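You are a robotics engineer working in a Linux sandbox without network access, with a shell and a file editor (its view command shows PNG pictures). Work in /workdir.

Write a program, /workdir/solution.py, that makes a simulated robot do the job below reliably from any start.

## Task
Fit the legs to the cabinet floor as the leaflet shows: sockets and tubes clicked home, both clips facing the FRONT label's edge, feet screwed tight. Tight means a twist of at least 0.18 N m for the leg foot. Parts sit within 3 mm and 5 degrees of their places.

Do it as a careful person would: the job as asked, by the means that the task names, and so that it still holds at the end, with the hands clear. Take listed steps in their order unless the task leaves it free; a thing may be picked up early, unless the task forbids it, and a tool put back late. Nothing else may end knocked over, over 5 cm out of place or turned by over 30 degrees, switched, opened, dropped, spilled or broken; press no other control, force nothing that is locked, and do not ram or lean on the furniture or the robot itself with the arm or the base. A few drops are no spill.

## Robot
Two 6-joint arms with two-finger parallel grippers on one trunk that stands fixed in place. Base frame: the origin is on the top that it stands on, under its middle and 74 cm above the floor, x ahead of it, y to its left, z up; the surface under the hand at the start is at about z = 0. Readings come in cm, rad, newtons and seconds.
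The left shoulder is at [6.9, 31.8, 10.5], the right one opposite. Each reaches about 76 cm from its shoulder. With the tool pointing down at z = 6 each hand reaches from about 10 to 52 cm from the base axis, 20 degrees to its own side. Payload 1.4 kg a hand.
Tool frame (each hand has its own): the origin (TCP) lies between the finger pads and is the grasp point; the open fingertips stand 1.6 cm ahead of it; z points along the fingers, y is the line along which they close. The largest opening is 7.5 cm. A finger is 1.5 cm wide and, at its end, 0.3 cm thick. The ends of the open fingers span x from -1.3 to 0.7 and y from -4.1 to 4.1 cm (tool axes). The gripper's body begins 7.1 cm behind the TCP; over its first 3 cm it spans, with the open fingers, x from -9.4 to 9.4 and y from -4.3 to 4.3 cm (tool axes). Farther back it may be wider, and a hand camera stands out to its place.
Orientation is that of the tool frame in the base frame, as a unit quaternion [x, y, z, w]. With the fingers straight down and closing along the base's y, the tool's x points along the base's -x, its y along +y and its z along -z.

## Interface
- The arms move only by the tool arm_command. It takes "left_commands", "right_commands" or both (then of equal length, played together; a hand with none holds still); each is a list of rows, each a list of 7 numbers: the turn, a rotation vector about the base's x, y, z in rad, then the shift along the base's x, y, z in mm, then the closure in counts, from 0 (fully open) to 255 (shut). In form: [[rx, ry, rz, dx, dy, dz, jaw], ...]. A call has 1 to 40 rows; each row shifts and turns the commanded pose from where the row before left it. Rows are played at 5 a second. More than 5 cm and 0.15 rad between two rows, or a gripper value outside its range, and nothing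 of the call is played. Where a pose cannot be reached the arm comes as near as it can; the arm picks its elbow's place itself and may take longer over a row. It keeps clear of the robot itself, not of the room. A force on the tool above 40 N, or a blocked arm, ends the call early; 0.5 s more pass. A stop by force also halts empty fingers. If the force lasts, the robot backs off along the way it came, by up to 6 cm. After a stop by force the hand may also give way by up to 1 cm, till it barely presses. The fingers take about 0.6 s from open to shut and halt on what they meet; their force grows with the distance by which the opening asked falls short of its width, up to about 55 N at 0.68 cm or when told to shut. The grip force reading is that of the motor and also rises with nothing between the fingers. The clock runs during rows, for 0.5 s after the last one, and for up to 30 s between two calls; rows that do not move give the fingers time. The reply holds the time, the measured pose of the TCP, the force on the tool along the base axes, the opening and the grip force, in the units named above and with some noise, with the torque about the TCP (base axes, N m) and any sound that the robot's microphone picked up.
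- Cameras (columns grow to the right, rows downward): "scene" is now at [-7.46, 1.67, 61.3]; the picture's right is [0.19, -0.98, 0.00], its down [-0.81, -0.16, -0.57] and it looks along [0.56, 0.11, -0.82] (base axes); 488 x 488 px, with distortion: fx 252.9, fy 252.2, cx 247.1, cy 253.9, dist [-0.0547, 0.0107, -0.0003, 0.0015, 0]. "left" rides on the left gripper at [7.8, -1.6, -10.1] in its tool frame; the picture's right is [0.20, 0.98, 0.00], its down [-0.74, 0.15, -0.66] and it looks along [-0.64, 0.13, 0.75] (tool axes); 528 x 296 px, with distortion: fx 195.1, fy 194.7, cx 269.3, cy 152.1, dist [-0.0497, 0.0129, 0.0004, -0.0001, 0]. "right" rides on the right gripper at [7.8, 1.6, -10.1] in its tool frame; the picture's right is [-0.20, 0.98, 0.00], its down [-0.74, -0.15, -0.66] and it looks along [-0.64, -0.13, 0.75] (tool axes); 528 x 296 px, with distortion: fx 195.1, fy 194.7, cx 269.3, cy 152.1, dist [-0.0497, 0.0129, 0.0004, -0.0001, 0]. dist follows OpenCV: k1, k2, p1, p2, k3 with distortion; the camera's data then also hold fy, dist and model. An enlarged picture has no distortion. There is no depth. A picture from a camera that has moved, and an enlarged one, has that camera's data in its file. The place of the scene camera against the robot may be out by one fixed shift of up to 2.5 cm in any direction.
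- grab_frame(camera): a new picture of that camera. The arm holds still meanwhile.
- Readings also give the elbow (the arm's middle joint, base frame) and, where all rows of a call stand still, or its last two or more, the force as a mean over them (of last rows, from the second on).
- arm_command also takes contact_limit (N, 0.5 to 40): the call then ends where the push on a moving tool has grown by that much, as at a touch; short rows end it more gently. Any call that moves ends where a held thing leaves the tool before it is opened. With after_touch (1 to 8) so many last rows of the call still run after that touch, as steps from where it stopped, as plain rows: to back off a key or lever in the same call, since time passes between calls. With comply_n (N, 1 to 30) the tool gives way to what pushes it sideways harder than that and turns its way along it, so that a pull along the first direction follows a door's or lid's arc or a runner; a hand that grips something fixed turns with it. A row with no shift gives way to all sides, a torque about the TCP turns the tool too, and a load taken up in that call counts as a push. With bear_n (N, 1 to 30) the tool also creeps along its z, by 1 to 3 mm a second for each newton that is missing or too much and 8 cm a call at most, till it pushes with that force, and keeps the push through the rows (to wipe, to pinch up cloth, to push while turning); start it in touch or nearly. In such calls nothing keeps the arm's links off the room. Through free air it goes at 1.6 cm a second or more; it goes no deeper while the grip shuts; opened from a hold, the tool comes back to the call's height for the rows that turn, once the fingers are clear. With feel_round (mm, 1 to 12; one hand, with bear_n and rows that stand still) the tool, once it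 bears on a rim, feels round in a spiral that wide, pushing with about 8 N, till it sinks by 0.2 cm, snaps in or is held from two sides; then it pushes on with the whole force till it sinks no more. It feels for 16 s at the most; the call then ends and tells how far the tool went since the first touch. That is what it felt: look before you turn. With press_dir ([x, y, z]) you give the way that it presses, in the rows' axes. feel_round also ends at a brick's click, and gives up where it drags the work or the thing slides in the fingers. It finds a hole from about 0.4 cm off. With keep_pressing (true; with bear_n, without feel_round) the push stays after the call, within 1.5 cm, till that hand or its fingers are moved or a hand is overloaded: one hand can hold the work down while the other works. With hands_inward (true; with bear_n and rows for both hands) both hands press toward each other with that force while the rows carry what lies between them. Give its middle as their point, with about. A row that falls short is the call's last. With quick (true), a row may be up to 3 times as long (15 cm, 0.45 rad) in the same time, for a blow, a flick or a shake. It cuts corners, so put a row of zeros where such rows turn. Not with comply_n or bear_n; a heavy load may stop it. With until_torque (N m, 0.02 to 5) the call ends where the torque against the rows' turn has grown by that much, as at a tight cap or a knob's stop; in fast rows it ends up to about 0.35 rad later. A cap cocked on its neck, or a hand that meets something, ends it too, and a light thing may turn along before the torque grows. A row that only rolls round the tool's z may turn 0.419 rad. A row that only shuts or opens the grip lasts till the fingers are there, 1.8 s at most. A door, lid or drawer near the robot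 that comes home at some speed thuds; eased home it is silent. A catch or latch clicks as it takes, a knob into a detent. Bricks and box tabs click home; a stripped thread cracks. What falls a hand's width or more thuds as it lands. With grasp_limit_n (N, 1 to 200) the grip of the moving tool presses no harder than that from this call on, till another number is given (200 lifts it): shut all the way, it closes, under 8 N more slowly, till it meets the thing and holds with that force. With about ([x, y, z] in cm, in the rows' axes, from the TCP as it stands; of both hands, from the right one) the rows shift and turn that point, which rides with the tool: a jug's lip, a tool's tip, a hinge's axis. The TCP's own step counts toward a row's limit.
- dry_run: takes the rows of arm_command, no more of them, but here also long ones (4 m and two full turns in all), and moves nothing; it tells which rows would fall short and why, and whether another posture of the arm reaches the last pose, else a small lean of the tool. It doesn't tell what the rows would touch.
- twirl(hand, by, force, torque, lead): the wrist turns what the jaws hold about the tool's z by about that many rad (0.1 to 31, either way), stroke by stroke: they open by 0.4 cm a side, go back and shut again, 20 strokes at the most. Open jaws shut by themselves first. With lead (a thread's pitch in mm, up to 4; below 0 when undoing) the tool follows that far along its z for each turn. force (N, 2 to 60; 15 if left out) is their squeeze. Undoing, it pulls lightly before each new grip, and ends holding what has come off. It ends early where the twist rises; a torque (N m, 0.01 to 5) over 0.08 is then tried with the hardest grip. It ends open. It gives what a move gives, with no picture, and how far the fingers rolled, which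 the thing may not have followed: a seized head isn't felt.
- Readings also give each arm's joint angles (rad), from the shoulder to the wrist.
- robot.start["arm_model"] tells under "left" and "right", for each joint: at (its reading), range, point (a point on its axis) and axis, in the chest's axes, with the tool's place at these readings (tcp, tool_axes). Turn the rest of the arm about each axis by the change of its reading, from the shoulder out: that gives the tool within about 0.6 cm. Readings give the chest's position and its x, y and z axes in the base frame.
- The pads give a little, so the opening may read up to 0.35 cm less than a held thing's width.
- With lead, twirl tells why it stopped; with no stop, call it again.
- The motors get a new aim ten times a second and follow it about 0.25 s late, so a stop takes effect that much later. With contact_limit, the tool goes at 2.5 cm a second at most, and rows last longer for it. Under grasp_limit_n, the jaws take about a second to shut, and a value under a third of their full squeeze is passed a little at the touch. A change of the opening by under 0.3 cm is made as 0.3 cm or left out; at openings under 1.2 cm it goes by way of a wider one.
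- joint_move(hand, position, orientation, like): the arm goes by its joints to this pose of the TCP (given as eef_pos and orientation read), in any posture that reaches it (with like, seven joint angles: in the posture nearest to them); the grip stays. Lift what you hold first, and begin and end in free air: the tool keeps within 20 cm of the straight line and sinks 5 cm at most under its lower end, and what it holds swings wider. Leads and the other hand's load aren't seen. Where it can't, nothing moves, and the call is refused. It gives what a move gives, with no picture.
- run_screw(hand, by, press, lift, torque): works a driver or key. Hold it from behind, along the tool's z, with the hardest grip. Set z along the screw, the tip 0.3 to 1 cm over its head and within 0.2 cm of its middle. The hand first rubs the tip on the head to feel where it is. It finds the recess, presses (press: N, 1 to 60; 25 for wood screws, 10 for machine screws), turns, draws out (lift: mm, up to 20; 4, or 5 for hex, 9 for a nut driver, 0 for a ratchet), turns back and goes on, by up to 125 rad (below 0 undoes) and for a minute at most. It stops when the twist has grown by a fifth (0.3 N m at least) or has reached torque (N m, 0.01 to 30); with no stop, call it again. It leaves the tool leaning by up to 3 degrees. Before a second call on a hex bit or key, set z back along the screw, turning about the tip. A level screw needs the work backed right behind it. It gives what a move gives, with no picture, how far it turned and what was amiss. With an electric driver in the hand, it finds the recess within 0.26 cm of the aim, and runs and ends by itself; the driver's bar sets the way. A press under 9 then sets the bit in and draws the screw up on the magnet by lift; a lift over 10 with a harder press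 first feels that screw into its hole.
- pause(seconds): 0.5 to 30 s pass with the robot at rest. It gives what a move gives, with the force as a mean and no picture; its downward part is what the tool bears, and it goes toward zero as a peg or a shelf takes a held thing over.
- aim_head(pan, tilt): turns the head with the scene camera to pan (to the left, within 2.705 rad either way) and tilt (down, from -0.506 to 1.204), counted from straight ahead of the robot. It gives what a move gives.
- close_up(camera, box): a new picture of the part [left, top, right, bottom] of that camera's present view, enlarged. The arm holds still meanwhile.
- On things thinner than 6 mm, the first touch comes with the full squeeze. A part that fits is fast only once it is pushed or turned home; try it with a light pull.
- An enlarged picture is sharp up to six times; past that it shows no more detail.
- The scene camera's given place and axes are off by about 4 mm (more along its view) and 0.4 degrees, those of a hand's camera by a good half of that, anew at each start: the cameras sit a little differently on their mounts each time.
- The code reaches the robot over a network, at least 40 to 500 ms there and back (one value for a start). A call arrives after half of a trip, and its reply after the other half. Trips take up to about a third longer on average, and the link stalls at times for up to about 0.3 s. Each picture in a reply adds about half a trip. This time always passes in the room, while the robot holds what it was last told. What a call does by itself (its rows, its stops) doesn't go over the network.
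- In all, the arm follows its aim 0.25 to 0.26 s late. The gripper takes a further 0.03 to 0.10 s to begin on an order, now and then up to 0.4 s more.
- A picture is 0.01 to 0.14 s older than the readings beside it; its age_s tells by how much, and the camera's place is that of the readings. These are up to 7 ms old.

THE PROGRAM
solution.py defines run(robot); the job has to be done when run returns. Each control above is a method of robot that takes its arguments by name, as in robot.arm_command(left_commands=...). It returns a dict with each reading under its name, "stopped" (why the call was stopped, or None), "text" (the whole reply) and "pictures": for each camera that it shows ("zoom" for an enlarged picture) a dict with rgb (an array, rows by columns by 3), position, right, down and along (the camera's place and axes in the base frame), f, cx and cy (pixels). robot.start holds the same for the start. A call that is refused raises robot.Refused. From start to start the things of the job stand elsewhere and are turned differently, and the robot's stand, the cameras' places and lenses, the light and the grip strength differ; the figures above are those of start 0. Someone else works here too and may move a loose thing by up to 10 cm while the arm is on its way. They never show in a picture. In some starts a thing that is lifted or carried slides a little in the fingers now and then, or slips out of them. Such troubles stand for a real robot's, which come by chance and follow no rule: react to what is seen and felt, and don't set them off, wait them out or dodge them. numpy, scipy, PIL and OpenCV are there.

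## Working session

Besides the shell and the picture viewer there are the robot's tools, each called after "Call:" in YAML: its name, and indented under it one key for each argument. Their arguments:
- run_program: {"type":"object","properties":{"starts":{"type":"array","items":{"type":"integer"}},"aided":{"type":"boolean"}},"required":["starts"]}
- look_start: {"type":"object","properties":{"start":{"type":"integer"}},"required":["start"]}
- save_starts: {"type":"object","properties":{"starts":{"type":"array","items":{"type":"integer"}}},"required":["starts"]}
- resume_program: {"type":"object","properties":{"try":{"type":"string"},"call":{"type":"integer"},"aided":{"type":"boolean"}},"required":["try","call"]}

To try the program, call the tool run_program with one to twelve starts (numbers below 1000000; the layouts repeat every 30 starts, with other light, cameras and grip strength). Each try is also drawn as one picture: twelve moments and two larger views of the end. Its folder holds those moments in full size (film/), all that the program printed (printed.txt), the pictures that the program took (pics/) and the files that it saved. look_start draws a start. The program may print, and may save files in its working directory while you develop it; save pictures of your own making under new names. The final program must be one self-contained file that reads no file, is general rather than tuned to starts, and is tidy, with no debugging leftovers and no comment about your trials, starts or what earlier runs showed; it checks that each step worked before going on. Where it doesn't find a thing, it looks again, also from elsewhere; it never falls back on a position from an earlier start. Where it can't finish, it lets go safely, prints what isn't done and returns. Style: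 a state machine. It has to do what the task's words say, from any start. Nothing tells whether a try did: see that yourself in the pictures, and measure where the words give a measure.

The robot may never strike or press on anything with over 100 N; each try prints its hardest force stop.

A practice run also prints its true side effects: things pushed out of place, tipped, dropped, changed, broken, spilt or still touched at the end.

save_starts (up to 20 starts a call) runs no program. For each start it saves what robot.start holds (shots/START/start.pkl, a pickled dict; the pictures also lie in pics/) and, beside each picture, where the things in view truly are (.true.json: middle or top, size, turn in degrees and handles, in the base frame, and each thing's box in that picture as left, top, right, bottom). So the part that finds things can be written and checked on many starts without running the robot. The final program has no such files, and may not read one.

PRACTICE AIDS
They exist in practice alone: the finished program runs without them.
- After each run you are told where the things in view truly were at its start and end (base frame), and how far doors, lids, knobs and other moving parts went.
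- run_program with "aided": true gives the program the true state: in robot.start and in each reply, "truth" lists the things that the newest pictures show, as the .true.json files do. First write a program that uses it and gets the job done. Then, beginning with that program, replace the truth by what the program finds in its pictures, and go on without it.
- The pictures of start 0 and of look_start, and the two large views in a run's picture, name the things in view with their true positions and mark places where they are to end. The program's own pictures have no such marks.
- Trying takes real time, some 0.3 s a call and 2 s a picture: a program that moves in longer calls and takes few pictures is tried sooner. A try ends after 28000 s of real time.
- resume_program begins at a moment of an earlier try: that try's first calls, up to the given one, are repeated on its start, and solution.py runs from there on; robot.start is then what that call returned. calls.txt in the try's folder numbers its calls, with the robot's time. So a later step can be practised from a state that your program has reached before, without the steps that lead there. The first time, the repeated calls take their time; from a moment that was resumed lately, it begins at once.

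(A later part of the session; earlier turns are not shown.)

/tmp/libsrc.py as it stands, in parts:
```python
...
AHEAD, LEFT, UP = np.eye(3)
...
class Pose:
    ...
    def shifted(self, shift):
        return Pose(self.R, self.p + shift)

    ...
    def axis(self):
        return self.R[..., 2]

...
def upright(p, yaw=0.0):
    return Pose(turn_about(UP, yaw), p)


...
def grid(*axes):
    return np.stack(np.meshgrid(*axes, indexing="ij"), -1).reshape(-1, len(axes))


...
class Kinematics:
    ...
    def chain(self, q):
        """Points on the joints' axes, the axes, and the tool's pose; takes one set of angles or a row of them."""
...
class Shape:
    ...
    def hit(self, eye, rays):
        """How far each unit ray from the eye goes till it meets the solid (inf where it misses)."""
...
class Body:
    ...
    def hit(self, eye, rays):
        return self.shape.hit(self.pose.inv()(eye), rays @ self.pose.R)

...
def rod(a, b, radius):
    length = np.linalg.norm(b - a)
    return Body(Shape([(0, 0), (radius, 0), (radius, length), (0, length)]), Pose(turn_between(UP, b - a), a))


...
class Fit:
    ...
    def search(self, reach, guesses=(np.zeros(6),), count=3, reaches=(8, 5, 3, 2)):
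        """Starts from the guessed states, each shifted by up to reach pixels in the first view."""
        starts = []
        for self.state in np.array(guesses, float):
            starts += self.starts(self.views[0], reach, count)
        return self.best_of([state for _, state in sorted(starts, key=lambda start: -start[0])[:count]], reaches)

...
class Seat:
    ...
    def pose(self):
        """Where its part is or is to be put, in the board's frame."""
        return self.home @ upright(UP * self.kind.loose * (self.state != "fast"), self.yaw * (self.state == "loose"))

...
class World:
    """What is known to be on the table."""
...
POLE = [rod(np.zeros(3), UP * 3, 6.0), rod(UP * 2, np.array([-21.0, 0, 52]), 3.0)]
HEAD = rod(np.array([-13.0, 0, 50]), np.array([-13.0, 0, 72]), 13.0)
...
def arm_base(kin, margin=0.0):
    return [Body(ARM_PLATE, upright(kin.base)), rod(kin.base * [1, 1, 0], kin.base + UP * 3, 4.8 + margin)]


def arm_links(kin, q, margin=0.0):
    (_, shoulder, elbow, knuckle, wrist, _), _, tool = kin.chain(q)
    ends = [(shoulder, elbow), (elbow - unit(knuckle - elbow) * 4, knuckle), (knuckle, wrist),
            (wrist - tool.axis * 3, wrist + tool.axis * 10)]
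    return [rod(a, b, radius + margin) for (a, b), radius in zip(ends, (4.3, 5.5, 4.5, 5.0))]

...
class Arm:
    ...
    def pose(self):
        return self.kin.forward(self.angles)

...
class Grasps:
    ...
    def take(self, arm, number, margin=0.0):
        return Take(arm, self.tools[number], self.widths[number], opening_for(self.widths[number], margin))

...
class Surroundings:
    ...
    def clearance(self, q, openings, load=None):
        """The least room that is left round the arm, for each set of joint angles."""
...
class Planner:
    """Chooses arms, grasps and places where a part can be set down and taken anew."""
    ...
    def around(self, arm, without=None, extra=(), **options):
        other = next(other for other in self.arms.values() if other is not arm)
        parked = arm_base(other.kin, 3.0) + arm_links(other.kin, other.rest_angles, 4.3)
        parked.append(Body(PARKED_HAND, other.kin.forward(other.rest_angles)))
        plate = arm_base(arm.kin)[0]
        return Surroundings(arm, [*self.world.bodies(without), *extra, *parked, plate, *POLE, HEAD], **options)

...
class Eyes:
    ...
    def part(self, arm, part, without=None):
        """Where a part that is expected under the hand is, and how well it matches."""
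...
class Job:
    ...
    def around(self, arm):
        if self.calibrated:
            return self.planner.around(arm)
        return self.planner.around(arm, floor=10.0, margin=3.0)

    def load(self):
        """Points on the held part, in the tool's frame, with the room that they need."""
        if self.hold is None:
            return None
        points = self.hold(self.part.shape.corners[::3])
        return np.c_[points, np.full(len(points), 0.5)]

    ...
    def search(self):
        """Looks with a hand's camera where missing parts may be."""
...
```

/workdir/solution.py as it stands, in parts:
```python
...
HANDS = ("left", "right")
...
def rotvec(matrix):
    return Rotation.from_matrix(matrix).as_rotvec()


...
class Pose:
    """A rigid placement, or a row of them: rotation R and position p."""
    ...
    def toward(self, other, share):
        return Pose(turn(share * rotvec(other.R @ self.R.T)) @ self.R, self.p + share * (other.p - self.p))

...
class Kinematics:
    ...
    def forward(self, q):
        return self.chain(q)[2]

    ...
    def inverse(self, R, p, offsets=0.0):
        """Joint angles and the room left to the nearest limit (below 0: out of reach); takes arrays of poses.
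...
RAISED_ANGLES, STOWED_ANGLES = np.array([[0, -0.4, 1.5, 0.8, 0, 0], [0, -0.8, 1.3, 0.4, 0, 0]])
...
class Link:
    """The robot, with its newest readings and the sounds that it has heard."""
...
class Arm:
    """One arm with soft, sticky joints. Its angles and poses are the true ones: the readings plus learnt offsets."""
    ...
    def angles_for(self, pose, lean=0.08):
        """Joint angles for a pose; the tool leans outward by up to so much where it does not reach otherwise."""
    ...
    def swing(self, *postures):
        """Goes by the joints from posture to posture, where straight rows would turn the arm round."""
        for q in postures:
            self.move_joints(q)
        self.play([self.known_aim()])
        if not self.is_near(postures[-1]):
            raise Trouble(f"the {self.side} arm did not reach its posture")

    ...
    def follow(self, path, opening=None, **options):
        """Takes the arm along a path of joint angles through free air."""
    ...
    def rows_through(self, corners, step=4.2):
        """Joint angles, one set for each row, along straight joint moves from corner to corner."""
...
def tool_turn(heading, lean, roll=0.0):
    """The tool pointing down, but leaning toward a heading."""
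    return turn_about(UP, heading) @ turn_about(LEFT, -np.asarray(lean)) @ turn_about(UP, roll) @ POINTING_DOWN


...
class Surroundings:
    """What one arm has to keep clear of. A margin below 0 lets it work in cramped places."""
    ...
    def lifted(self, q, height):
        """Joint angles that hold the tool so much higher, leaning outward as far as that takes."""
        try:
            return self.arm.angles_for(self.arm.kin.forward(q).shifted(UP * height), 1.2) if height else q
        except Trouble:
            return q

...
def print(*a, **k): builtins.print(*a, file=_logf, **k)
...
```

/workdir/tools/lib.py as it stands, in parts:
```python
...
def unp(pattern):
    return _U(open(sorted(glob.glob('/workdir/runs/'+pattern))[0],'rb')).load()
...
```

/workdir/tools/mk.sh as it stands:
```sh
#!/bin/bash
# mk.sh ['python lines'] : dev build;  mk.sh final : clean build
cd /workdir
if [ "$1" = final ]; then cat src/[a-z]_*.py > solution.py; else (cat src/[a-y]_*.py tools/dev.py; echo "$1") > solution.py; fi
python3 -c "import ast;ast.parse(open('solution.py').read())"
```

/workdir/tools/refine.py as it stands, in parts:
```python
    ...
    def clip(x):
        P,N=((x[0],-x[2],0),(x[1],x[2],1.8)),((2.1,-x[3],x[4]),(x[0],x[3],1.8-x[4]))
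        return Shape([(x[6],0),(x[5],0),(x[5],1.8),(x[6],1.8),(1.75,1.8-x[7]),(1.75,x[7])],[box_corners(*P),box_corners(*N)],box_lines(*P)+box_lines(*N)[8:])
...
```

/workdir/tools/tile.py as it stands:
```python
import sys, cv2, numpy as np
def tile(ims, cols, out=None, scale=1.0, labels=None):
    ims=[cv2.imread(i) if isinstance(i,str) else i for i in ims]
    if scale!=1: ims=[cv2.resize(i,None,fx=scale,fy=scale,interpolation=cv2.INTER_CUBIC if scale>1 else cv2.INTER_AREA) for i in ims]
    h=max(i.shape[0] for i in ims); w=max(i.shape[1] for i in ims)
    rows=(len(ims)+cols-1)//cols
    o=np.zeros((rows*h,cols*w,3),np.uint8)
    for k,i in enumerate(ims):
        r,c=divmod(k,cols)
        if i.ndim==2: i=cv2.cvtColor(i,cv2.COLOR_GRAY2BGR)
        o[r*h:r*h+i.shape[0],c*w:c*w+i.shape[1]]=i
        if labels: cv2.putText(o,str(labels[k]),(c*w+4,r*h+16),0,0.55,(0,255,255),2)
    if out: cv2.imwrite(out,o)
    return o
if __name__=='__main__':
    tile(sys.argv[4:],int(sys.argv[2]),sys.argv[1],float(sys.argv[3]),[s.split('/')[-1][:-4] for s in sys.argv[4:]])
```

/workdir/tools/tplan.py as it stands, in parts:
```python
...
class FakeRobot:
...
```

```bash
cd /workdir && cat > exp/e11.py <<'E'

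import pickle
def run(robot):
    link = Link(robot); arms = {h: Arm(link, h) for h in HANDS}; L, R = arms['left'], arms['right']
    for a in (L, R):
        a.follow(a.rows_through([a.angles, Surroundings(a, []).lifted(a.angles, 12)]))
        a.swing(RAISED_ANGLES, a.rest_angles)
    rng = np.random.default_rng(0); out = []
    for start, n, box in (((25, 8, 24), 450, ((-5, -40, 2), (30, -12, 25))), ((28, 40, 22), 250, ((0, 15, 1), (22, 50, 14))), ((26, 18, 22), 150, ((-8, -5, 1), (14, 18, 14)))):
        start = np.array(start, float); d = start - L.kin.base
        L.swing(L.angles_for(Pose(tool_turn(math.atan2(d[1], d[0]), 0.2), start)))
        P0 = L.kin.forward(L.aim); k = 0
        while k < n:
            p = rng.uniform(*box); d = p - L.kin.base
            G = Pose(tool_turn(math.atan2(d[1], d[0]) + rng.uniform(-1.2, 1.2), rng.uniform(-0.1 if n == 450 else -0.5, 0.9), rng.uniform(-2, 2)), p)
            shares = np.r_[np.linspace(0.1, 0.4, 4), np.linspace(0.42, 1, 36)]
            poses = [P0.toward(G, s) for s in shares]
            q, room = L.kin.inverse(np.array([P.R for P in poses]), np.array([P.p for P in poses]))
            if room.min() < 0.02: continue
            k += 1
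            rows = [[*rotvec(b.R @ a.R.T).tolist(), *(10 * (b.p - a.p)).tolist(), 0] for a, b in zip([P0] + poses, poses)]
            r = link.robot.dry_run(left_commands=rows)
            out.append((n, q, R.motor_angles, r['text']))
    pickle.dump(out, open('dry.pkl', 'wb'))
    for o in out[:6]: print(o[-1][:400])
E
cat src/[a-y]_*.py exp/e11.py > solution.py
```

```text
(no output)
```

Call:
run_program:
  starts: [1]

```text
start 1: the program ran to its end; ended at 369 s after 866 calls; force stops 0; side effects: none; picture: runs/038_start1/film.png
truly, at the start (base frame, cm): cabinet floor middle [32.0, -19.0, 1.1], turned -90.0 degrees; toe kick clip middle [42.4, 10.3, 0.9], turned 61.0 degrees; toe kick clip middle [53.5, 19.7, 0.9], turned -142.0 degrees; leg socket middle [15.9, 11.9, 1.9], turned 129.0 degrees; leg tube middle [24.1, -47.1, 4.4], turned -77.0 degrees; leg foot middle [18.2, -64.0, 2.3], turned 167.0 degrees; leg socket middle [19.9, 23.3, 1.9], turned -104.0 degrees; leg tube middle [32.4, -45.6, 4.4], turned -110.0 degrees; leg foot middle [38.6, -73.5, 2.3], turned 11.0 degrees; leg socket middle [27.1, 9.1, 1.9], turned -85.0 degrees; leg tube middle [39.5, -47.2, 4.4], turned -90.0 degrees; leg foot middle [57.5, -56.6, 2.3], turned -163.0 degrees; leg socket middle [30.2, 21.9, 1.9], turned -117.0 degrees; leg tube middle [51.8, -45.4, 4.4], turned -80.0 degrees; leg foot middle [8.7, -44.2, 2.3], turned -53.0 degrees; foot holder middle [34.5, -58.5, 1.1], turned -90.0 degrees
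truly, at the end (base frame, cm): cabinet floor middle [32.0, -19.0, 1.1], turned -90.0 degrees; toe kick clip middle [42.4, 10.3, 0.9], turned 61.0 degrees; toe kick clip middle [53.5, 19.7, 0.9], turned -142.0 degrees; leg socket middle [15.9, 11.9, 1.9], turned 129.0 degrees; leg tube middle [24.1, -47.1, 4.4], turned -77.0 degrees; leg foot middle [18.2, -64.0, 2.3], turned 167.0 degrees; leg socket middle [19.9, 23.3, 1.9], turned -104.0 degrees; leg tube middle [32.4, -45.6, 4.4], turned -110.0 degrees; leg foot middle [38.6, -73.5, 2.3], turned 11.0 degrees; leg socket middle [27.1, 9.1, 1.9], turned -85.0 degrees; leg tube middle [39.5, -47.2, 4.4], turned -90.0 degrees; leg foot middle [57.5, -56.6, 2.3], turned -163.0 degrees; leg socket middle [30.2, 21.9, 1.9], turned -117.0 degrees; leg tube middle [51.8, -45.4, 4.4], turned -80.0 degrees; leg foot middle [8.7, -44.2, 2.3], turned -53.0 degrees; foot holder middle [34.5, -58.5, 1.1], turned -90.0 degrees
every row is in reach
every row is in reach
every row is in reach
every row is in reach
every row is in reach
every row is in reach
```

```bash
cd /workdir/tools && tools=1 && ./mk.sh "" && cat lib.py | head -30 && cat > an13.py <<'E'
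from tplan import *
import re
from collections import Counter
D=pickle.load(open('../runs/038_start1/dry.pkl','rb'))
link=Link(FakeRobot(1)); arms={h:Arm(link,h) for h in HANDS}; L,R=arms['left'],arms['right']
C=Counter(); ev=[]
for n,q,qr,t in D:
    m=re.search(r'row (\d+): ([^;]*);',t); C[n,m and m[2]]+=1
print(C)
for n,q,qr,t in D[:60]:
    if 'every' not in t: print(t[:330])
E
python3 an13.py | head -20
```

```text
import glob,os
_src=''.join(open(f).read() for f in sorted(glob.glob('/workdir/src/[a-y]_*.py')))
open('/tmp/libsrc.py','w').write(_src)
exec(compile(_src,'/tmp/libsrc.py','exec'))
import pickle,json,sys,time
np.set_printoptions(precision=3,suppress=True,linewidth=170)
from tile import tile
def readpose(e,h): return Pose(Rotation.from_quat(e['read'][h+'_orientation']).as_matrix(),e['read'][h+'_eef_pos'])
def draw(view,bodies,screens=(),scale=1,gamma=0.7,col=(0,0,255),gap=4,im=None):
    if im is None:
        im=(255*(view.rgb[...,::-1]/255.)**gamma).astype(np.uint8)
        im=cv2.resize(im,None,fx=scale,fy=scale,interpolation=cv2.INTER_CUBIC)
    if bodies:
        p,d=seen_edges(view,bodies,screens,gap)
        for u in (view.project(p)+.5)*scale-.5: im[int(round(u[1])),int(round(u[0]))]=col; im[int(round(u[1])),int(round(u[0]))+1]=col if scale>1 else im[int(round(u[1])),int(round(u[0]))+1]
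    return im
def kins():
    d=pickle.load(open('/workdir/shots/1/start.pkl','rb'))
    return {h:Kinematics(d['arm_model'][h],[0,0,10.5]) for h in HANDS}
def perr(A,B):
    "A relative to B in world axes: mm, deg"
    return np.r_[(A.p-B.p)*10,np.degrees(rotvec(A.R@B.R.T))]
_G=globals()
class _U(pickle.Unpickler):
    def find_class(s,m,n): return _G[n] if n in _G and not m.startswith(('numpy','builtins')) else super().find_class(m,n)
    def persistent_load(s,n): return None if n=='robot' else eval(n,_G)
def unp(pattern):
    return _U(open(sorted(glob.glob('/workdir/runs/'+pattern))[0],'rb')).load()
def crop(view,bodies,screens=(),size=700,r=None,dots=True,gamma=0.6):
    b=bodies[0]; c=view.project(b.middle); r=r or b.shape.radius*view.scale_at(b.middle)*1.05; k=size/2/r
Counter({(450, None): 300, (250, None): 161, (250, "the arm would meet the robot's body"): 89, (450, "the arm would meet the robot's body"): 81, (150, "the arm would meet the robot's body"): 78, (150, None): 72, (450, 'the arm would meet the other arm'): 69})
left hand would fall short: row 36, 37, 38, 39, 40 (row 36: the arm would meet the other arm; short by 0.5 cm and 0.035 rad; no clear posture reaches the last pose from here; it does with the tool turned by [-0.262, 0.401, -0.209] rad about the base axes)
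left hand would fall short: row 38, 39, 40 (row 38: the arm would meet the other arm; short by 0.7 cm and 0.017 rad; another posture of the arm reaches the last pose)
left hand would fall short: row 32, 33, 34, 35, 36, 37, 38, 39, 40 (row 32: the arm would meet the robot's body; short by 0.6 cm and 0.017 rad; no clear posture reaches the last pose from here; it does with the tool turned by [0.07, 0.471, -0.227] rad about the base axes)
left hand would fall short: row 20, 21, 22, 23, 24, 25, 26, 27, 28, 29, 30, 31, 32, 33, 34, 35, 36, 37, 38, 39, 40 (row 20: the arm would meet the robot's body; short by 0.5 cm and 0.0 rad; another posture of the arm reaches the last pose)
left hand would fall short: row 28, 29, 30, 31, 32, 33, 34, 35, 36, 37, 38, 39, 40 (row 28: the arm would meet the robot's body; short by 0.4 cm and 0.017 rad; another posture of the arm reaches the last pose)
left hand would fall short: row 27, 28, 29, 30, 31, 32, 33, 34, 35, 36, 37, 38, 39, 40 (row 27: the arm would meet the other arm; short by 0.4 cm and 0.017 rad; no clear posture reaches the last pose from here)
left hand would fall short: row 26, 27, 28, 29, 30, 31, 32, 33, 34, 35, 36, 37, 38, 39, 40 (row 26: the arm would meet the other arm; short by 0.4 cm and 0.017 rad; no clear posture reaches the last pose from here)
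left hand would fall short: row 40 (row 40: the arm would meet the other arm; short by 0.4 cm and 0.017 rad; no clear posture reaches the last pose from here; it does with the tool turned by [-0.035, 0.192, -0.175] rad about the base axes)
left hand would fall short: row 27, 28, 29, 30, 31, 32, 33, 34, 35, 36, 37, 38, 39, 40 (row 27: the arm would meet the robot's body; short by 0.3 cm and 0.035 rad; no clear posture reaches the last pose from here; it does with the tool turned by [0.157, -0.489, 0.07] rad about the base axes)
left hand would fall short: row 32, 33, 34, 35, 36, 37, 38, 39, 40 (row 32: the arm would meet the robot's body; short by 0.7 cm and 0.0 rad; no clear posture reaches the last pose from here)
left hand would fall short: row 33, 34, 35, 36, 37, 38, 39, 40 (row 33: the arm would meet the robot's body; short by 0.7 cm and 0.0 rad; no clear posture reaches the last pose from here)
left hand would fall short: row 17, 18, 19, 20, 21, 22, 23, 24, 25, 26, 27, 28, 29, 30, 31, 32, 33, 34, 35, 36, 37, 38, 39, 40 (row 17: the arm would meet the robot's body; short by 0.5 cm and 0.017 rad; no clear posture reaches the last pose from here; it does with the tool turned by [-0.052, 0.157, -0.209] rad about the base a
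left hand would fall short: row 37, 38, 39, 40 (row 37: the arm would meet the other arm; short by 0.5 cm and 0.017 rad; no clear posture reaches the last pose from here; it does with the tool turned by [-0.035, 0.192, -0.175] rad about the base axes)
left hand would fall short: row 31, 32, 33, 34, 35, 36, 37, 38, 39, 40 (row 31: the arm would meet the other arm; short by 0.6 cm and 0.0 rad; no clear posture reaches the last pose from here)
left hand would fall short: row 40 (row 40: the arm would meet the robot's body; short by 0.8 cm and 0.035 rad; no clear posture reaches the last pose from here; it does with the tool turned by [-0.209, 0.14, -0.087] rad about the base axes)
left hand would fall short: row 20, 21, 22, 23, 24, 25, 26, 27, 28, 29, 30, 31, 32, 33, 34, 35, 36, 37, 38, 39, 40 (row 20: the arm would meet the robot's body; short by 0.5 cm and 0.017 rad; no clear posture reaches the last pose from here)
```

```bash
cd /workdir/tools && cat > an13.py <<'E'
from tplan import *
import re
from collections import Counter
D=pickle.load(open('../runs/038_start1/dry.pkl','rb'))
link=Link(FakeRobot(1)); arms={h:Arm(link,h) for h in HANDS}; L,R=arms['left'],arms['right']
W=World(); W.board=upright([300,0,0]); PL=Planner(W,arms)
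ev=[]; ok=[]
for n,q,qr,t in D:
    m=re.search(r'row (\d+): ([^;]*);',t)
    if m:
        k=int(m[1])-1; ok+=list(q[4:k]); ev.append((n,'other' in m[2],(q[k]+q[k-1])/2))
    else: ok+=list(q[4:])
ok=np.array(ok); qr=D[0][2]
def segd(a,b,c,d):
    s=np.linspace(0,1,21)[:,None]; P=a+s*(b-a); Q=c+s*(d-c); M=np.linalg.norm(P[:,None]-Q,axis=2); i,j=np.unravel_index(M.argmin(),M.shape); return M.min(),i/20,j/20
if __name__=='__main__':
  for n,o in ((450,1),(450,0),(250,0),(150,0)):
    Q=np.array([e[2] for e in ev if e[:2]==(n,o)])
    for mg in (0,-1.2):
        c=PL.around(L,floor=-99,margin=mg).clearance(Q,7.5); print(n,o,len(Q),mg,np.percentile(c,[0,10,25,50,75,90,100]).round(1))
  c=PL.around(L,floor=-99,margin=-1.2).clearance(ok[::7],7.5); print('ok share refused',(c<0).mean())
  JR,_,TR=R.kin.chain(qr); print(JR.round(1))
  for e in [e for e in ev if e[1]][:40]:
    J,_,T=L.kin.chain(e[2]); 
    print(T.p.round(0),J[4].round(0),[np.round(segd(a,b,c,d),2) for a,b in ((J[4],T.p),(J[3],J[4])) for c,d in ((JR[0]*[1,1,0],JR[0]),(JR[1],JR[2]))])
E
python3 an13.py
```

```text
450 1 69 0 [-6.2 -5.5 -5.  -4.4 -3.7 -2.7 -2.2]
450 1 69 -1.2 [-5.7 -4.9 -4.1 -3.4 -2.6 -1.8 -1.2]
450 0 81 0 [-4.9 -3.5 -2.4 -0.2  1.   1.5  3.6]
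450 0 81 -1.2 [-3.9 -2.8 -1.6  0.8  2.1  2.5  4.3]
250 0 89 0 [-5.2 -4.  -3.2 -2.6 -1.8 -1.3  0.1]
250 0 89 -1.2 [-4.  -2.8 -2.  -1.4 -0.6 -0.1  1.3]
150 0 78 0 [-2.7 -1.1  0.   0.6  1.5  2.   2.9]
150 0 78 -1.2 [-1.5 -0.2  0.8  1.4  2.   3.   3.6]
ok share refused 0.08844065166795965
[[  6.  -30.   10.5]
 [  7.2 -31.6  10.5]
 [  4.7 -28.3  36.6]
 [ 17.6 -44.6  50.9]
 [ 20.6 -48.3  45.3]
 [ 20.6 -48.3  45.3]]
[ 14. -25.   5.] [ 16. -13.  17.] [array([9.31, 1.  , 0.45]), array([11.01,  1.  ,  0.  ]), array([20.42,  1.  ,  1.  ]), array([19.86,  1.  ,  0.3 ])]
[  2. -22.  24.] [ -1. -13.  38.] [array([16.07,  1.  ,  1.  ]), array([8.45, 1.  , 0.55]), array([33.23,  1.  ,  1.  ]), array([16.52,  1.  ,  1.  ])]
[ 10. -21.  16.] [  5. -13.  30.] [array([11.21,  1.  ,  1.  ]), array([10.45,  1.  ,  0.25]), array([25.91,  1.  ,  1.  ]), array([15.94,  1.  ,  0.85])]
[ 12. -23.  12.] [ 12. -15.  28.] [array([9.43, 1.  , 1.  ]), array([9.61, 1.  , 0.1 ]), array([23.33,  1.  ,  1.  ]), array([15.37,  1.  ,  0.7 ])]
[ 15. -23.  22.] [ 15. -15.  37.] [array([15.87,  1.  ,  1.  ]), array([11.2 ,  1.  ,  0.45]), array([31.58,  1.  ,  1.  ]), array([16.38,  1.  ,  1.  ])]
[ 17. -23.  12.] [ 10. -17.  26.] [array([13.48,  0.9 ,  1.  ]), array([12.74,  0.4 ,  0.4 ]), array([20.55,  1.  ,  1.  ]), array([13.01,  1.  ,  0.65])]
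[ 13. -23.  17.] [ 10. -15.  32.] [array([11.71,  1.  ,  1.  ]), array([10.  ,  1.  ,  0.25]), array([26.39,  1.  ,  1.  ]), array([14.31,  1.  ,  0.85])]
[  6. -13.   7.] [  6. -17.  24.] [array([15.42,  0.6 ,  1.  ]), array([12.69,  0.  ,  0.55]), array([18.55,  1.  ,  1.  ]), array([12.13,  0.  ,  0.85])]
[ 15. -23.  20.] [  9. -14.  33.] [array([14.46,  1.  ,  1.  ]), array([11.2 ,  1.  ,  0.35]), array([27.95,  1.  ,  1.  ]), array([14.95,  1.  ,  0.95])]
[  9. -22.  15.] [ 13. -15.  30.] [array([10.,  1.,  1.]), array([9.75, 1.  , 0.2 ]), array([25.83,  1.  ,  1.  ]), array([16.42,  1.  ,  0.8 ])]
[  6. -20.  16.] [  6. -14.  32.] [array([11.36,  1.  ,  1.  ]), array([10.76,  1.  ,  0.25]), array([26.86,  1.  ,  1.  ]), array([14.84,  1.  ,  0.9 ])]
[ 13. -22.  10.] [  9. -16.  26.] [array([11.13,  1.  ,  0.95]), array([11.68,  1.  ,  0.  ]), array([20.83,  1.  ,  1.  ]), array([13.67,  1.  ,  0.65])]
[  1. -21.   8.] [  5. -15.  23.] [array([9.96, 1.  , 0.75]), array([12.23,  1.  ,  0.  ]), array([19.86,  1.  ,  1.  ]), array([15.13,  1.  ,  0.55])]
[ 16. -25.  16.] [ 11. -17.  31.] [array([12.7,  1. ,  1. ]), array([11.06,  1.  ,  0.2 ]), array([24.57,  1.  ,  1.  ]), array([13.43,  1.  ,  0.8 ])]
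[  0. -23.  10.] [  3. -15.  25.] [array([9.37, 1.  , 0.95]), array([11.34,  1.  ,  0.05]), array([21.18,  1.  ,  1.  ]), array([15.39,  1.  ,  0.6 ])]
[  6. -21.  19.] [ 11. -12.  32.] [array([12.22,  1.  ,  1.  ]), array([9.47, 1.  , 0.35]), array([28.94,  1.  ,  1.  ]), array([17.97,  1.  ,  0.9 ])]
[  5. -18.   9.] [ 10. -18.  25.] [array([12.07,  0.9 ,  1.  ]), array([12.45,  0.  ,  0.6 ]), array([19.58,  1.  ,  1.  ]), array([12.35,  0.  ,  0.9 ])]
[  9. -24.  19.] [  4. -12.  31.] [array([10.97,  1.  ,  1.  ]), array([6.7 , 1.  , 0.35]), array([27.16,  1.  ,  1.  ]), array([16.45,  1.  ,  0.85])]
[ 10. -19.  18.] [  4. -14.  33.] [array([13.55,  1.  ,  1.  ]), array([11.8,  1. ,  0.3]), array([27.73,  1.  ,  1.  ]), array([14.67,  1.  ,  0.95])]
[ 17. -25.  11.] [ 11. -18.  26.] [array([11.75,  0.95,  1.  ]), array([11.38,  0.8 ,  0.15]), array([20.07,  1.  ,  1.  ]), array([12.36,  1.  ,  0.65])]
[  6. -18.  15.] [  5. -14.  32.] [array([12.93,  1.  ,  1.  ]), array([13.21,  1.  ,  0.25]), array([26.18,  1.  ,  1.  ]), array([14.38,  1.  ,  0.9 ])]
[  6. -22.  13.] [  8. -13.  28.] [array([8.47, 1.  , 1.  ]), array([9.27, 1.  , 0.15]), array([24.11,  1.  ,  1.  ]), array([16.04,  1.  ,  0.75])]
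[ 17. -29.   4.] [ 18. -21.  19.] [array([11.54,  1.  ,  0.35]), array([11.83,  0.75,  0.  ]), array([17.54,  1.  ,  1.  ]), array([15.31,  1.  ,  0.35])]
[  4. -18.  11.] [  8. -16.  27.] [array([11.7,  1. ,  1. ]), array([13.25,  0.8 ,  0.2 ]), array([22.37,  1.  ,  1.  ]), array([14.02,  1.  ,  0.7 ])]
[  7. -23.  17.] [ 12. -12.  30.] [array([9.72, 1.  , 1.  ]), array([7.65, 1.  , 0.3 ]), array([26.85,  1.  ,  1.  ]), array([18.23,  1.  ,  0.8 ])]
[  8. -23.  15.] [ -3. -16.  26.] [array([8.75, 1.  , 1.  ]), array([8.45, 1.  , 0.2 ]), array([22.64,  1.  ,  1.  ]), array([15.83,  1.  ,  0.7 ])]
[ 21. -24.  21.] [ 13. -16.  34.] [array([19.16,  1.  ,  1.  ]), array([14.57,  0.25,  0.8 ]), array([28.32,  1.  ,  1.  ]), array([14.71,  1.  ,  0.95])]
[ 13. -19.   8.] [  8. -17.  24.] [array([12.5 ,  0.85,  1.  ]), array([13.17,  0.2 ,  0.45]), array([19.06,  1.  ,  1.  ]), array([13.22,  1.  ,  0.6 ])]
[  7. -21.  11.] [  2. -15.  26.] [array([9.07, 1.  , 1.  ]), array([10.46,  1.  ,  0.05]), array([21.93,  1.  ,  1.  ]), array([14.99,  1.  ,  0.7 ])]
[ 18. -31.   7.] [ 18. -18.  19.] [array([11.75,  1.  ,  0.7 ]), array([11.01,  0.95,  0.  ]), array([19.16,  1.  ,  1.  ]), array([17.24,  1.  ,  0.35])]
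[ 10. -21.  13.] [ 11. -15.  30.] [array([10.25,  1.  ,  1.  ]), array([10.52,  1.  ,  0.15]), array([24.55,  1.  ,  1.  ]), array([14.71,  1.  ,  0.8 ])]
[ 13. -22.  23.] [  9. -13.  38.] [array([16.67,  1.  ,  1.  ]), array([10.52,  1.  ,  0.5 ]), array([31.81,  1.  ,  1.  ]), array([15.44,  1.  ,  1.  ])]
[ 10. -14.   5.] [  7. -17.  21.] [array([14.64,  0.5 ,  1.  ]), array([12.99,  0.  ,  0.45]), array([16.8,  1. ,  1. ]), array([12.86,  0.  ,  0.75])]
[  0. -23.  15.] [  7. -16.  29.] [array([10.2,  1. ,  1. ]), array([10.43,  0.85,  0.3 ]), array([23.26,  1.  ,  1.  ]), array([13.48,  1.  ,  0.75])]
[ 16. -22.   9.] [  8. -15.  23.] [array([12.02,  0.85,  1.  ]), array([12.33,  0.95,  0.  ]), array([19.23,  1.  ,  1.  ]), array([14.82,  1.  ,  0.55])]
[ 15. -21.  11.] [  7. -16.  25.] [array([12.75,  0.9 ,  1.  ]), array([12.82,  0.45,  0.35]), array([20.,  1.,  1.]), array([13.27,  1.  ,  0.6 ])]
[  2. -19.  10.] [ 10. -17.  25.] [array([11.71,  0.95,  1.  ]), array([12.77,  0.5 ,  0.35]), array([20.33,  1.  ,  1.  ]), array([13.62,  1.  ,  0.6 ])]
[  1. -18.   4.] [ 10. -17.  19.] [array([12.5 ,  0.6 ,  0.95]), array([13.63,  0.25,  0.25]), array([15.97,  1.  ,  1.  ]), array([13.83,  1.  ,  0.4 ])]
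[  7. -19.   8.] [  6. -17.  25.] [array([11.43,  1.  ,  0.8 ]), array([12.97,  0.05,  0.6 ]), array([19.93,  1.  ,  1.  ]), array([12.97,  1.  ,  0.65])]
[  3. -19.  23.] [  9. -12.  38.] [array([17.42,  1.  ,  1.  ]), array([11.63,  1.  ,  0.55]), array([33.23,  1.  ,  1.  ]), array([17.13,  1.  ,  1.  ])]
```

```bash
cd /workdir/tools && cat > an14.py <<'E'
from an13 import *
JR,_,TR=R.kin.chain(qr); JL=L.kin.base
def dseg(P,a,b):
    t=np.clip(((P-a)*(b-a)).sum(-1)/np.maximum(((b-a)**2).sum(-1),1e-9),0,1); return np.linalg.norm(P-a-t[...,None]*(b-a),axis=-1)
TP=grid(np.arange(-7,9,1.0),[0.],np.arange(-20,2,1.0)); TP=np.vstack([TP,grid([-4.4,0],[-3,3],np.arange(-12,2,1.0)),grid([7.8],[-1.6],[-10.1])])
names=[str(p) for p in TP]+['kn%.1f'%s for s in np.linspace(0,1,5)]+['fore%.1f'%s for s in np.linspace(0,1,6)]
def pts(Q):
    J,_,T=L.kin.chain(Q); s=np.linspace(0,1,5)[:,None]; u=np.linspace(0,1,6)[:,None]
    return J,np.concatenate([T(TP),J[:,3,None]+s*(J[:,4]-J[:,3])[:,None],J[:,2,None]+u*(J[:,3]-J[:,2])[:,None]],1)
Jo,Po=pts(ok)
def greedy(Q,obst,tol=0.7):
    Jb,Pb=pts(Q); opts=[]
    for on,f in obst.items():
        r=f(Jo,Po).min(0); E=f(Jb,Pb)-r
        opts+=[(on,names[k],r[k],E[:,k]) for k in range(len(r)) if r[k]>3]
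    left=np.ones(len(Q),bool)
    for _ in range(9):
        o=max(opts,key=lambda o:(np.exp(-np.maximum(o[3],0)**2/tol**2)*left).sum()); hit=(o[3]<tol)&left
        print('  ',o[0],o[1],round(o[2],1),hit.sum(),np.median(o[3][hit]).round(2) if hit.any() else ''); left&=~hit
        if left.sum()<2: break
    print('   left',left.sum()); return Q[left]
if __name__=='__main__':
    O={'upper':lambda J,P:dseg(P,JR[1],JR[2]),'col':lambda J,P:dseg(P,JR[0]*[1,1,0],JR[0]),'sh':lambda J,P:dseg(P,JR[1],JR[1]),'fore':lambda J,P:dseg(P,JR[2],JR[3])}
    greedy(np.array([e[2] for e in ev if e[1]]),O)
    O={'ownupper':lambda J,P:dseg(P,J[:,1,None],J[:,2,None]),'owncol':lambda J,P:dseg(P,JL*[1,1,0],JL),'owncol5':lambda J,P:dseg(P,JL*[1,1,.5],JL),'ownsh':lambda J,P:dseg(P,J[:,1,None],J[:,1,None])}
    greedy(np.array([e[2] for e in ev if e[0]==250]),O)
    for x in (-8,-4,0):
        for h in (3,10,20,40): O['v%d_%d'%(x,h)]=lambda J,P,x=x,h=h:dseg(P,np.array([x,0,0.]),np.array([x,0,h]))
    O['pole']=lambda J,P:dseg(P,UP*2,np.array([-21.,0,52]))
    O['bar']=lambda J,P:dseg(P,np.array([0,-30,0.]),np.array([0,30,0.]))
    O['bar10']=lambda J,P:dseg(P,np.array([0,-30,10.]),np.array([0,30,10.]))
    O['rcol']=lambda J,P:dseg(P,JR[0]*[1,1,0],JR[0])
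    Q=greedy(np.array([e[2] for e in ev if e[0]!=250 and not e[1]]),O)
    J,_,T=L.kin.chain(Q); print(np.c_[T.p,J[:,4]].round(0)[:30])
E
python3 an14.py
```

```text
   upper [-4.4 -3.  -8. ] 8.7 11 0.31
   fore [ -7.   0. -16.] 12.3 7 0.13
   upper kn0.8 12.6 5 -0.02
   col [-4.4  3.   0. ] 5.6 5 0.11
   upper [1. 0. 1.] 6.9 5 -0.0
   fore [ -4.4  -3.  -10. ] 11.2 5 0.51
   fore [ -4.4   3.  -12. ] 11.7 3 -0.08
   upper [-4.4 -3.  -4. ] 6.9 3 0.43
   fore [ -4.   0. -19.] 14.6 2 0.27
   left 23
   ownsh fore0.0 26.4 89 0.0
   left 0
   ownsh fore0.0 26.4 159 0.0
   left 0
[]
```

```bash
cd /workdir/tools && cat > an15.py <<'E'
from an14 import *
import an14
O={}
for x in (-12,-8,-4,0,3):
    for h0,h in ((0,3),(0,10),(0,20),(0,40),(0,60),(30,60),(50,70)): O['v%d_%d_%d'%(x,h0,h)]=lambda J,P,x=x,h=h,h0=h0:dseg(P,np.array([x,0,h0*1.]),np.array([x,0,h]))
for x in (-21,-15,-10): O['pole%d'%x]=lambda J,P,x=x:dseg(P,UP*2,np.array([x,0,52.]))
O['rcol']=lambda J,P:dseg(P,JR[0]*[1,1,0],JR[0])
O['rbase']=lambda J,P:dseg(P,JR[0]*[1,1,0],JR[0]*[1,1,0])
Q=greedy(np.array([e[2] for e in ev if e[0]!=250 and not e[1]]),O)
Q=np.array([e[2] for e in ev if e[0]!=250 and not e[1]]); c=PL.around(L,floor=-99,margin=0).clearance(Q,7.5)
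J,_,T=L.kin.chain(Q); o=np.argsort(-c); print(np.c_[c,T.p,J[:,4],J[:,3],J[:,2],T.R[:,:,0]*10].round(0)[o][:45])
E
python3 an15.py
```

```text
   v3_50_70 fore0.0 22.1 27 0.36
   pole-21 [-3.  0. -5.] 9.8 18 0.08
   v0_0_10 [ 0. -3. -2.] 4.5 14 0.25
   v0_0_20 [  6.   0. -11.] 3.1 13 0.29
   pole-15 [-4.4 -3.  -7. ] 7.0 8 0.13
   v0_0_10 [  6.   0. -11.] 6.9 8 -0.11
   pole-21 kn0.8 9.2 7 0.16
   v0_0_3 [-2.  0. -5.] 11.3 5 0.4
   v0_0_40 [-5.  0. -9.] 4.2 3 -0.02
   left 56
[[  4.   3.  -8.  22.   7.   1.  36.   7.   5.  42.   6.  29.  37.   9.  -0.  -5.]
 [  3.   7.   7.  15.   5.   3.  31.   5.   3.  39.   6.  28.  37.   3.  10.  -0.]
 [  3.   7.   7.   7.  11.   1.  22.  12.   0.  30.   7.  24.  37.   4.   9.  -0.]
 [  3.   6.   6.  12.   6.   6.  29.   6.   7.  37.   6.  32.  37.   3.   9.  -3.]
 [  2.   8.   9.  14.   4.   3.  29.   3.   1.  37.   6.  27.  37.   2.  10.   2.]
 [  2.   6.   1.  15.   6.   4.  32.   6.   6.  39.   6.  31.  37.   8.   5.  -3.]
 [  2.  11.  -0.   7.   9.  -0.  25.   9.   1.  32.   6.  25.  37.   8.   6.  -1.]
 [  2.   7.   3.  16.   5.  -0.  33.   5.   0.  40.   6.  25.  37.   4.   9.  -0.]
 [  2.   4.   4.  10.  10.   4.  26.  10.   5.  33.   6.  29.  37.   4.   8.  -4.]
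 [  2.   5. -10.  20.   5.  -6.  36.   6.  -3.  43.   6.  21.  36.  -5.   7.  -4.]
 [  2.   8.  -9.  23.   8.   1.  36.   8.   6.  42.   6.  31.  37.  -9.   2.  -4.]
 [  2.   9.   9.   3.   6.   8.  20.   6.   8.  27.   6.  32.  37.   9.   4.  -0.]
 [  2.   4.   6.   7.   7.   8.  24.   7.  10.  31.   6.  34.  36.   9.   2.  -5.]
 [  2.   7.   4.  13.   3.  10.  28.   3.  13.  35.   7.  38.  35.  10.  -1.   0.]
 [  2.   5.   4.  11.   8.   1.  28.   8.   1.  36.   6.  26.  37.  -8.   6.  -0.]
 [  2.   6.  12.  11.   4.   5.  26.   4.   4.  34.   6.  29.  37.  -0.  10.   1.]
 [  2.   7.   9.  13.   3.   2.  28.   3.   0.  35.   6.  25.  37.   1.  10.   2.]
 [  2.   9.  16.   6.  18.  13.  21.  19.  10.  28.   6.  30.  37.  -9.  -4.   1.]
 [  2.   4.   3.  10.   9.   7.  26.   9.   9.  33.   5.  34.  36.  -9.   4.  -1.]
 [  2.  15.  -9.   6.   9.  -7.  22.   9.  -5.  29.   7.  20.  36.  -6.   6.  -6.]
 [  2.   6.   3.  11.   8.  -2.  27.   8.  -2.  35.   7.  23.  36.  -7.   7.   0.]
 [  2.  10. -17.   4.  18.  -8.  16.  17.  -3.  22.  10.  17.  34.  -9.   4.   0.]
 [  2.   7.   4.   7.  11.  -1.  23.  12.  -2.  30.   7.  22.  36.  -2.  10.   1.]
 [  2.   6.   4.   9.   8.   3.  26.   8.   4.  33.   6.  29.  37.  -2.  10.  -2.]
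 [  2.   3.  11.  11.   0.   9.  28.   0.   9.  35.   7.  33.  36.   7.   7.  -0.]
 [  2.  10.  -8.  15.   7.  -4.  32.   7.  -0.  38.   6.  25.  37.  -6.   6.  -5.]
 [  1.   5. -10.  14.   7.  -8.  31.   7.  -5.  38.   6.  20.  36.  -5.   8.  -3.]
 [  1.  12.  -8.  12.   7.  -6.  29.   7.  -4.  36.   6.  21.  36.  -5.   7.  -5.]
 [  1.   9.  -7.  15.   9.   0.  31.   9.   4.  37.   6.  30.  37.  -8.   4.  -5.]
 [  1.  12. -13.   7.   2. -11.  21.   3.  -8.  27.   5.  16.  34.   0.   9.  -4.]
 [  1.   4.   7.   8.   8.   5.  24.   8.   6.  32.   6.  31.  37.  -6.   8.  -0.]
 [  1.   3. -14.  13.   2.  -8.  29.   3.  -4.  35.   5.  22.  36.   0.   8.  -6.]
 [  1.   4. -11.  18.  -2.  -5.  34.  -1.  -2.  40.   4.  23.  36.   0.   8.  -5.]
 [  1.  -0. -13.  16.  -4.  -7.  32.  -3.  -4.  38.   3.  20.  36.   3.   8.  -5.]
 [  1.   7.  -6.  14.  11.   0.  29.  11.   4.  36.   6.  29.  37.  -9.   3.  -2.]
 [  1.   6.   8.  11.   2.   8.  28.   2.   9.  35.   7.  34.  36.  -1.  10.  -3.]
 [  1.   6.   5.  13.   5.   1.  30.   5.   1.  37.   6.  27.  37.   3.  10.  -0.]
 [  1.   5.   2.  15.   3.   1.  32.   3.   3.  40.   6.  28.  37.   1.  10.  -2.]
 [  1.   7. -11.  16.   9.  -4.  32.   8.   0.  38.   6.  25.  37.  -7.   5.  -4.]
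 [  1.  11. -11.   8.   9.  -5.  25.   9.  -2.  31.   7.  23.  36.  -5.   7.  -5.]
 [  1.  12.  -6.  10.   8.  -5.  27.   7.  -3.  34.   6.  22.  36.  -6.   7.  -5.]
 [  1.   5.   2.  13.   1.   8.  28.   1.  10.  35.   7.  35.  36.  -7.   3.  -6.]
 [  1.  10.  -0.   7.  13.  -1.  24.  13.  -0.  31.   7.  24.  37.  -9.   3.  -1.]
 [  1.   9.  -4.  13.  10.   1.  29.  10.   5.  36.   6.  29.  37.  -9.   4.  -3.]
 [  1.   8.   2.   8.   7.   5.  25.   6.   8.  32.   6.  32.  37.  -5.   8.  -4.]]
```

```bash
cd /workdir/tools && cat > an16.py <<'E'
from an13 import *
okk=ok[::5]
B=np.array([e[2] for e in ev if e[1]]); B2=np.array([e[2] for e in ev if not e[1] and e[0]!=250])
def cl(bodies,Q): return Surroundings(L,bodies,floor=-99).clearance(Q,7.5)
base=cl([],okk)>-1.2; okk=okk[base]
for mc in (0,1,2,3):
  for mu in (0,1,2,3):
    for mf in (0,1,2,3):
        bodies=arm_base(R.kin,mc)+arm_links(R.kin,qr,mu)[:1]+arm_links(R.kin,qr,mf)[1:]
        b=cl(bodies,B)
        if np.percentile(b,95)<0.3: print(mc,mu,mf,np.percentile(b,[0,25,50,75,95,100]).round(1),(cl(bodies,okk)<0).mean().round(4))
for x,h,r in ((0,1,1),(0,20,3),(0,40,2),(0,40,3),(0,40,4),(-2,40,4),(-2,40,5),(-4,40,7),(-2,50,5),(-4,50,6)):
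    bodies=[*POLE,HEAD,rod(np.array([x,0,0.]),np.array([x,0,h]),r)]
    print(x,h,r,np.percentile(cl(bodies,B2),[0,25,50,75,95,100]).round(1),(cl(bodies,okk)<0).mean().round(4))
E
python3 an16.py
```

```text
0 1 3 [-2.9 -1.9 -1.4 -0.6  0.3  0.5] 0.068
0 2 0 [-3.9 -2.8 -2.1 -1.6 -0.3  0.2] 0.0763
0 2 1 [-3.9 -2.8 -2.1 -1.6 -0.3  0.2] 0.0763
0 2 2 [-3.9 -2.8 -2.1 -1.6 -0.3  0.2] 0.0774
0 2 3 [-3.9 -2.8 -2.1 -1.6 -0.3  0.2] 0.0778
0 3 0 [-4.9 -3.8 -3.1 -2.6 -1.3 -0.8] 0.0915
0 3 1 [-4.9 -3.8 -3.1 -2.6 -1.3 -0.8] 0.0915
0 3 2 [-4.9 -3.8 -3.1 -2.6 -1.3 -0.8] 0.0923
0 3 3 [-4.9 -3.8 -3.1 -2.6 -1.3 -0.8] 0.0923
1 1 1 [-2.9 -1.8 -1.3 -0.6  0.2  0.7] 0.0678
1 1 2 [-2.9 -1.9 -1.3 -0.6 -0.   0.7] 0.0693
1 1 3 [-2.9 -1.9 -1.4 -0.8 -0.3  0.5] 0.0699
1 2 0 [-3.9 -2.8 -2.1 -1.6 -0.4 -0.2] 0.077
1 2 1 [-3.9 -2.8 -2.1 -1.6 -0.4 -0.2] 0.077
1 2 2 [-3.9 -2.8 -2.1 -1.6 -0.4 -0.3] 0.0782
1 2 3 [-3.9 -2.8 -2.1 -1.6 -0.5 -0.3] 0.0786
1 3 0 [-4.9 -3.8 -3.1 -2.6 -1.3 -0.8] 0.0917
1 3 1 [-4.9 -3.8 -3.1 -2.6 -1.3 -0.8] 0.0917
1 3 2 [-4.9 -3.8 -3.1 -2.6 -1.3 -0.8] 0.0924
1 3 3 [-4.9 -3.8 -3.1 -2.6 -1.3 -0.8] 0.0924
2 1 1 [-3.4 -1.9 -1.5 -0.8  0.1  0.7] 0.0715
2 1 2 [-3.4 -1.9 -1.5 -0.9 -0.1  0.7] 0.0728
2 1 3 [-3.4 -2.1 -1.6 -0.9 -0.5  0.5] 0.0734
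2 2 0 [-3.9 -2.8 -2.2 -1.6 -0.5 -0.2] 0.0799
2 2 1 [-3.9 -2.8 -2.2 -1.6 -0.5 -0.2] 0.0799
2 2 2 [-3.9 -2.8 -2.2 -1.6 -0.5 -0.3] 0.0809
2 2 3 [-3.9 -2.8 -2.3 -1.6 -0.6 -0.3] 0.0813
2 3 0 [-4.9 -3.8 -3.1 -2.6 -1.3 -1.2] 0.0923
2 3 1 [-4.9 -3.8 -3.1 -2.6 -1.3 -1.2] 0.0923
2 3 2 [-4.9 -3.8 -3.1 -2.6 -1.3 -1.2] 0.093
2 3 3 [-4.9 -3.8 -3.1 -2.6 -1.3 -1.2] 0.093
3 1 1 [-3.8 -2.2 -1.7 -1.   0.1  0.7] 0.0772
3 1 2 [-3.8 -2.2 -1.7 -1.  -0.1  0.7] 0.0784
3 1 3 [-3.8 -2.3 -1.8 -1.1 -0.5  0.5] 0.079
3 2 0 [-3.9 -2.9 -2.4 -1.6 -0.5 -0.2] 0.0849
3 2 1 [-3.9 -2.9 -2.4 -1.6 -0.5 -0.2] 0.0849
3 2 2 [-3.9 -2.9 -2.4 -1.7 -0.6 -0.3] 0.0859
3 2 3 [-3.9 -2.9 -2.4 -1.8 -0.6 -0.3] 0.0863
3 3 0 [-4.9 -3.8 -3.1 -2.6 -1.3 -1.2] 0.0963
3 3 1 [-4.9 -3.8 -3.1 -2.6 -1.3 -1.2] 0.0963
3 3 2 [-4.9 -3.8 -3.1 -2.6 -1.3 -1.2] 0.0971
3 3 3 [-4.9 -3.8 -3.1 -2.6 -1.3 -1.2] 0.0971
0 1 1 [-2.7  0.2  1.1  2.3  8.3 12.7] 0.0568
0 20 3 [-5.4 -2.7 -1.7  0.5  6.3 12.7] 0.1077
0 40 2 [-7.6 -3.9 -2.2 -0.8  1.8  8.3] 0.1889
0 40 3 [-8.6 -4.8 -3.1 -1.7  1.2  7.3] 0.2253
0 40 4 [-9.6 -5.8 -4.1 -2.6  0.2  6.3] 0.2706
-2 40 4 [-9.  -4.5 -3.1 -1.7  1.8  8.3] 0.1984
-2 40 5 [-10.   -5.5  -4.1  -2.6   1.1   7.3] 0.2377
-4 40 7 [-11.8  -6.1  -4.4  -2.8   1.    7. ] 0.2479
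-2 50 5 [-10.   -5.5  -4.1  -2.6   1.1   7.3] 0.2381
-4 50 6 [-10.8  -5.1  -3.4  -1.9   1.8   8. ] 0.2069
```

```bash
cd /workdir/tools && cat > t27.py <<'E'
from tplan import *
for pat in ('037_start43/s0372.pkl','031_start10/s0371.pkl','031_start10/s0407.pkl'):
    try: name,j=unp(pat)
    except Exception as e: print(pat,e); continue
    L,R=j.arms['left'],j.arms['right']; print(pat,name,'R',R.angles,R.motor_angles,'Loff',L.offsets)
    T=j.part.pose@j.take.tool
    Q=np.array([L.angles_for(T.shifted(UP*h)) for h in (0,2.5,5)])
    for mc,mu in ((0,0),(1,2),(1,2.5),(3,4.3)):
        bodies=arm_base(R.kin,mc)+arm_links(R.kin,R.rest_angles,mu)
        print(mc,mu,Surroundings(L,bodies,floor=-99).clearance(Q,7.5).round(1),Surroundings(L,bodies,floor=-99).clearance(Q-L.offsets,7.5).round(1), Surroundings(L,arm_base(R.kin,mc)+arm_links(R.kin,R.motor_angles,mu),floor=-99).clearance(Q-L.offsets,7.5).round(1))
E
python3 t27.py
```

```text
037_start43/s0372.pkl pick R [-0.903 -0.168  1.372  1.257  0.008  0.011] [-0.93  -0.173  1.372  1.239 -0.035  0.   ] Loff [ 0.011 -0.002  0.015  0.033  0.022  0.085]
0 0 [1.9 2.4 2.4] [1.5 1.5 1.5] [1.5 1.5 1.5]
1 2 [1.4 1.4 1.3] [0.5 0.5 0.2] [0.5 0.5 0.2]
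1 2.5 [0.9 0.9 0.8] [ 0.1 -0.  -0.3] [ 0.2  0.  -0.3]
3 4.3 [-0.9 -0.9 -1. ] [-1.7 -1.7 -2. ] [-1.6 -1.8 -2. ]
031_start10/s0371.pkl pick R [-0.91  -0.407  1.582  1.247 -0.007 -0.008] [-0.941 -0.401  1.588  1.255 -0.005  0.003] Loff [ 0.01   0.008  0.004  0.055 -0.043  0.025]
0 0 [1.6 1.6 1.5] [0.3 0.3 0.3] [0.3 0.3 0.2]
1 2 [ 0.6  0.1 -0.5] [-0.8 -1.2 -1.7] [-0.8 -1.2 -1.8]
1 2.5 [ 0.2 -0.4 -1. ] [-1.3 -1.7 -2.2] [-1.3 -1.7 -2.3]
3 4.3 [-1.5 -2.2 -2.8] [-2.9 -3.5 -4. ] [-2.9 -3.5 -4.1]
031_start10/s0407.pkl pick R [ 0.031 -0.811  1.291  0.381 -0.007 -0.016] [ 0.    -0.805  1.297  0.389 -0.005 -0.005] Loff [ 0.01   0.008  0.004  0.055 -0.043  0.025]
0 0 [3.1 3.1 3.1] [1.9 2.1 2.1] [1.8 1.9 2.4]
1 2 [1.8 1.4 1.1] [0.6 0.4 0.1] [0.9 0.2 0.8]
1 2.5 [1.3 0.9 0.6] [ 0.1 -0.1 -0.4] [ 0.7 -0.3  0.4]
3 4.3 [-0.5 -0.9 -1.2] [-1.7 -1.9 -2.2] [-1.  -1.  -1.1]
```

```bash
cd /workdir/tools && cat > t28.py <<'E'
from tplan import *
link=Link(FakeRobot(1)); R=Arm(link,'right')
for q in ([-0.9,-0.15,1.35,1.25,0,0],[-1.05,0.1,1.1,1.25,0,0],[-1.05,0.1,1.2,1.4,0,0],[-1.0,0.15,1.1,1.4,0,0]):
    J,_,T=R.kin.chain(np.array(q,float)); print(q,J[2:5].round(0).tolist(),T.p.round(0),T.axis.round(2))
print(R.kin.low,R.kin.high)
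E
python3 t28.py
```

```text
[-0.9, -0.15, 1.35, 1.25, 0, 0] [[5.0, -28.0, 37.0], [18.0, -45.0, 51.0], [21.0, -48.0, 45.0]] [ 25. -54.  30.] [ 0.4  -0.5  -0.77]
[-1.05, 0.1, 1.1, 1.25, 0, 0] [[8.0, -34.0, 37.0], [19.0, -52.0, 51.0], [21.0, -56.0, 46.0]] [ 25. -62.  30.] [ 0.32 -0.55 -0.77]
[-1.05, 0.1, 1.2, 1.4, 0, 0] [[8.0, -34.0, 37.0], [19.0, -53.0, 49.0], [21.0, -56.0, 42.0]] [ 22. -59.  26.] [ 0.21 -0.37 -0.9 ]
[-1.0, 0.15, 1.1, 1.4, 0, 0] [[9.0, -35.0, 37.0], [21.0, -53.0, 50.0], [23.0, -56.0, 44.0]] [ 25. -59.  27.] [ 0.26 -0.4  -0.88]
[-2.583 -1.536  0.035 -1.536 -1.536 -2.059] [3.019 2.059 3.054 1.536 1.536 2.059]
```

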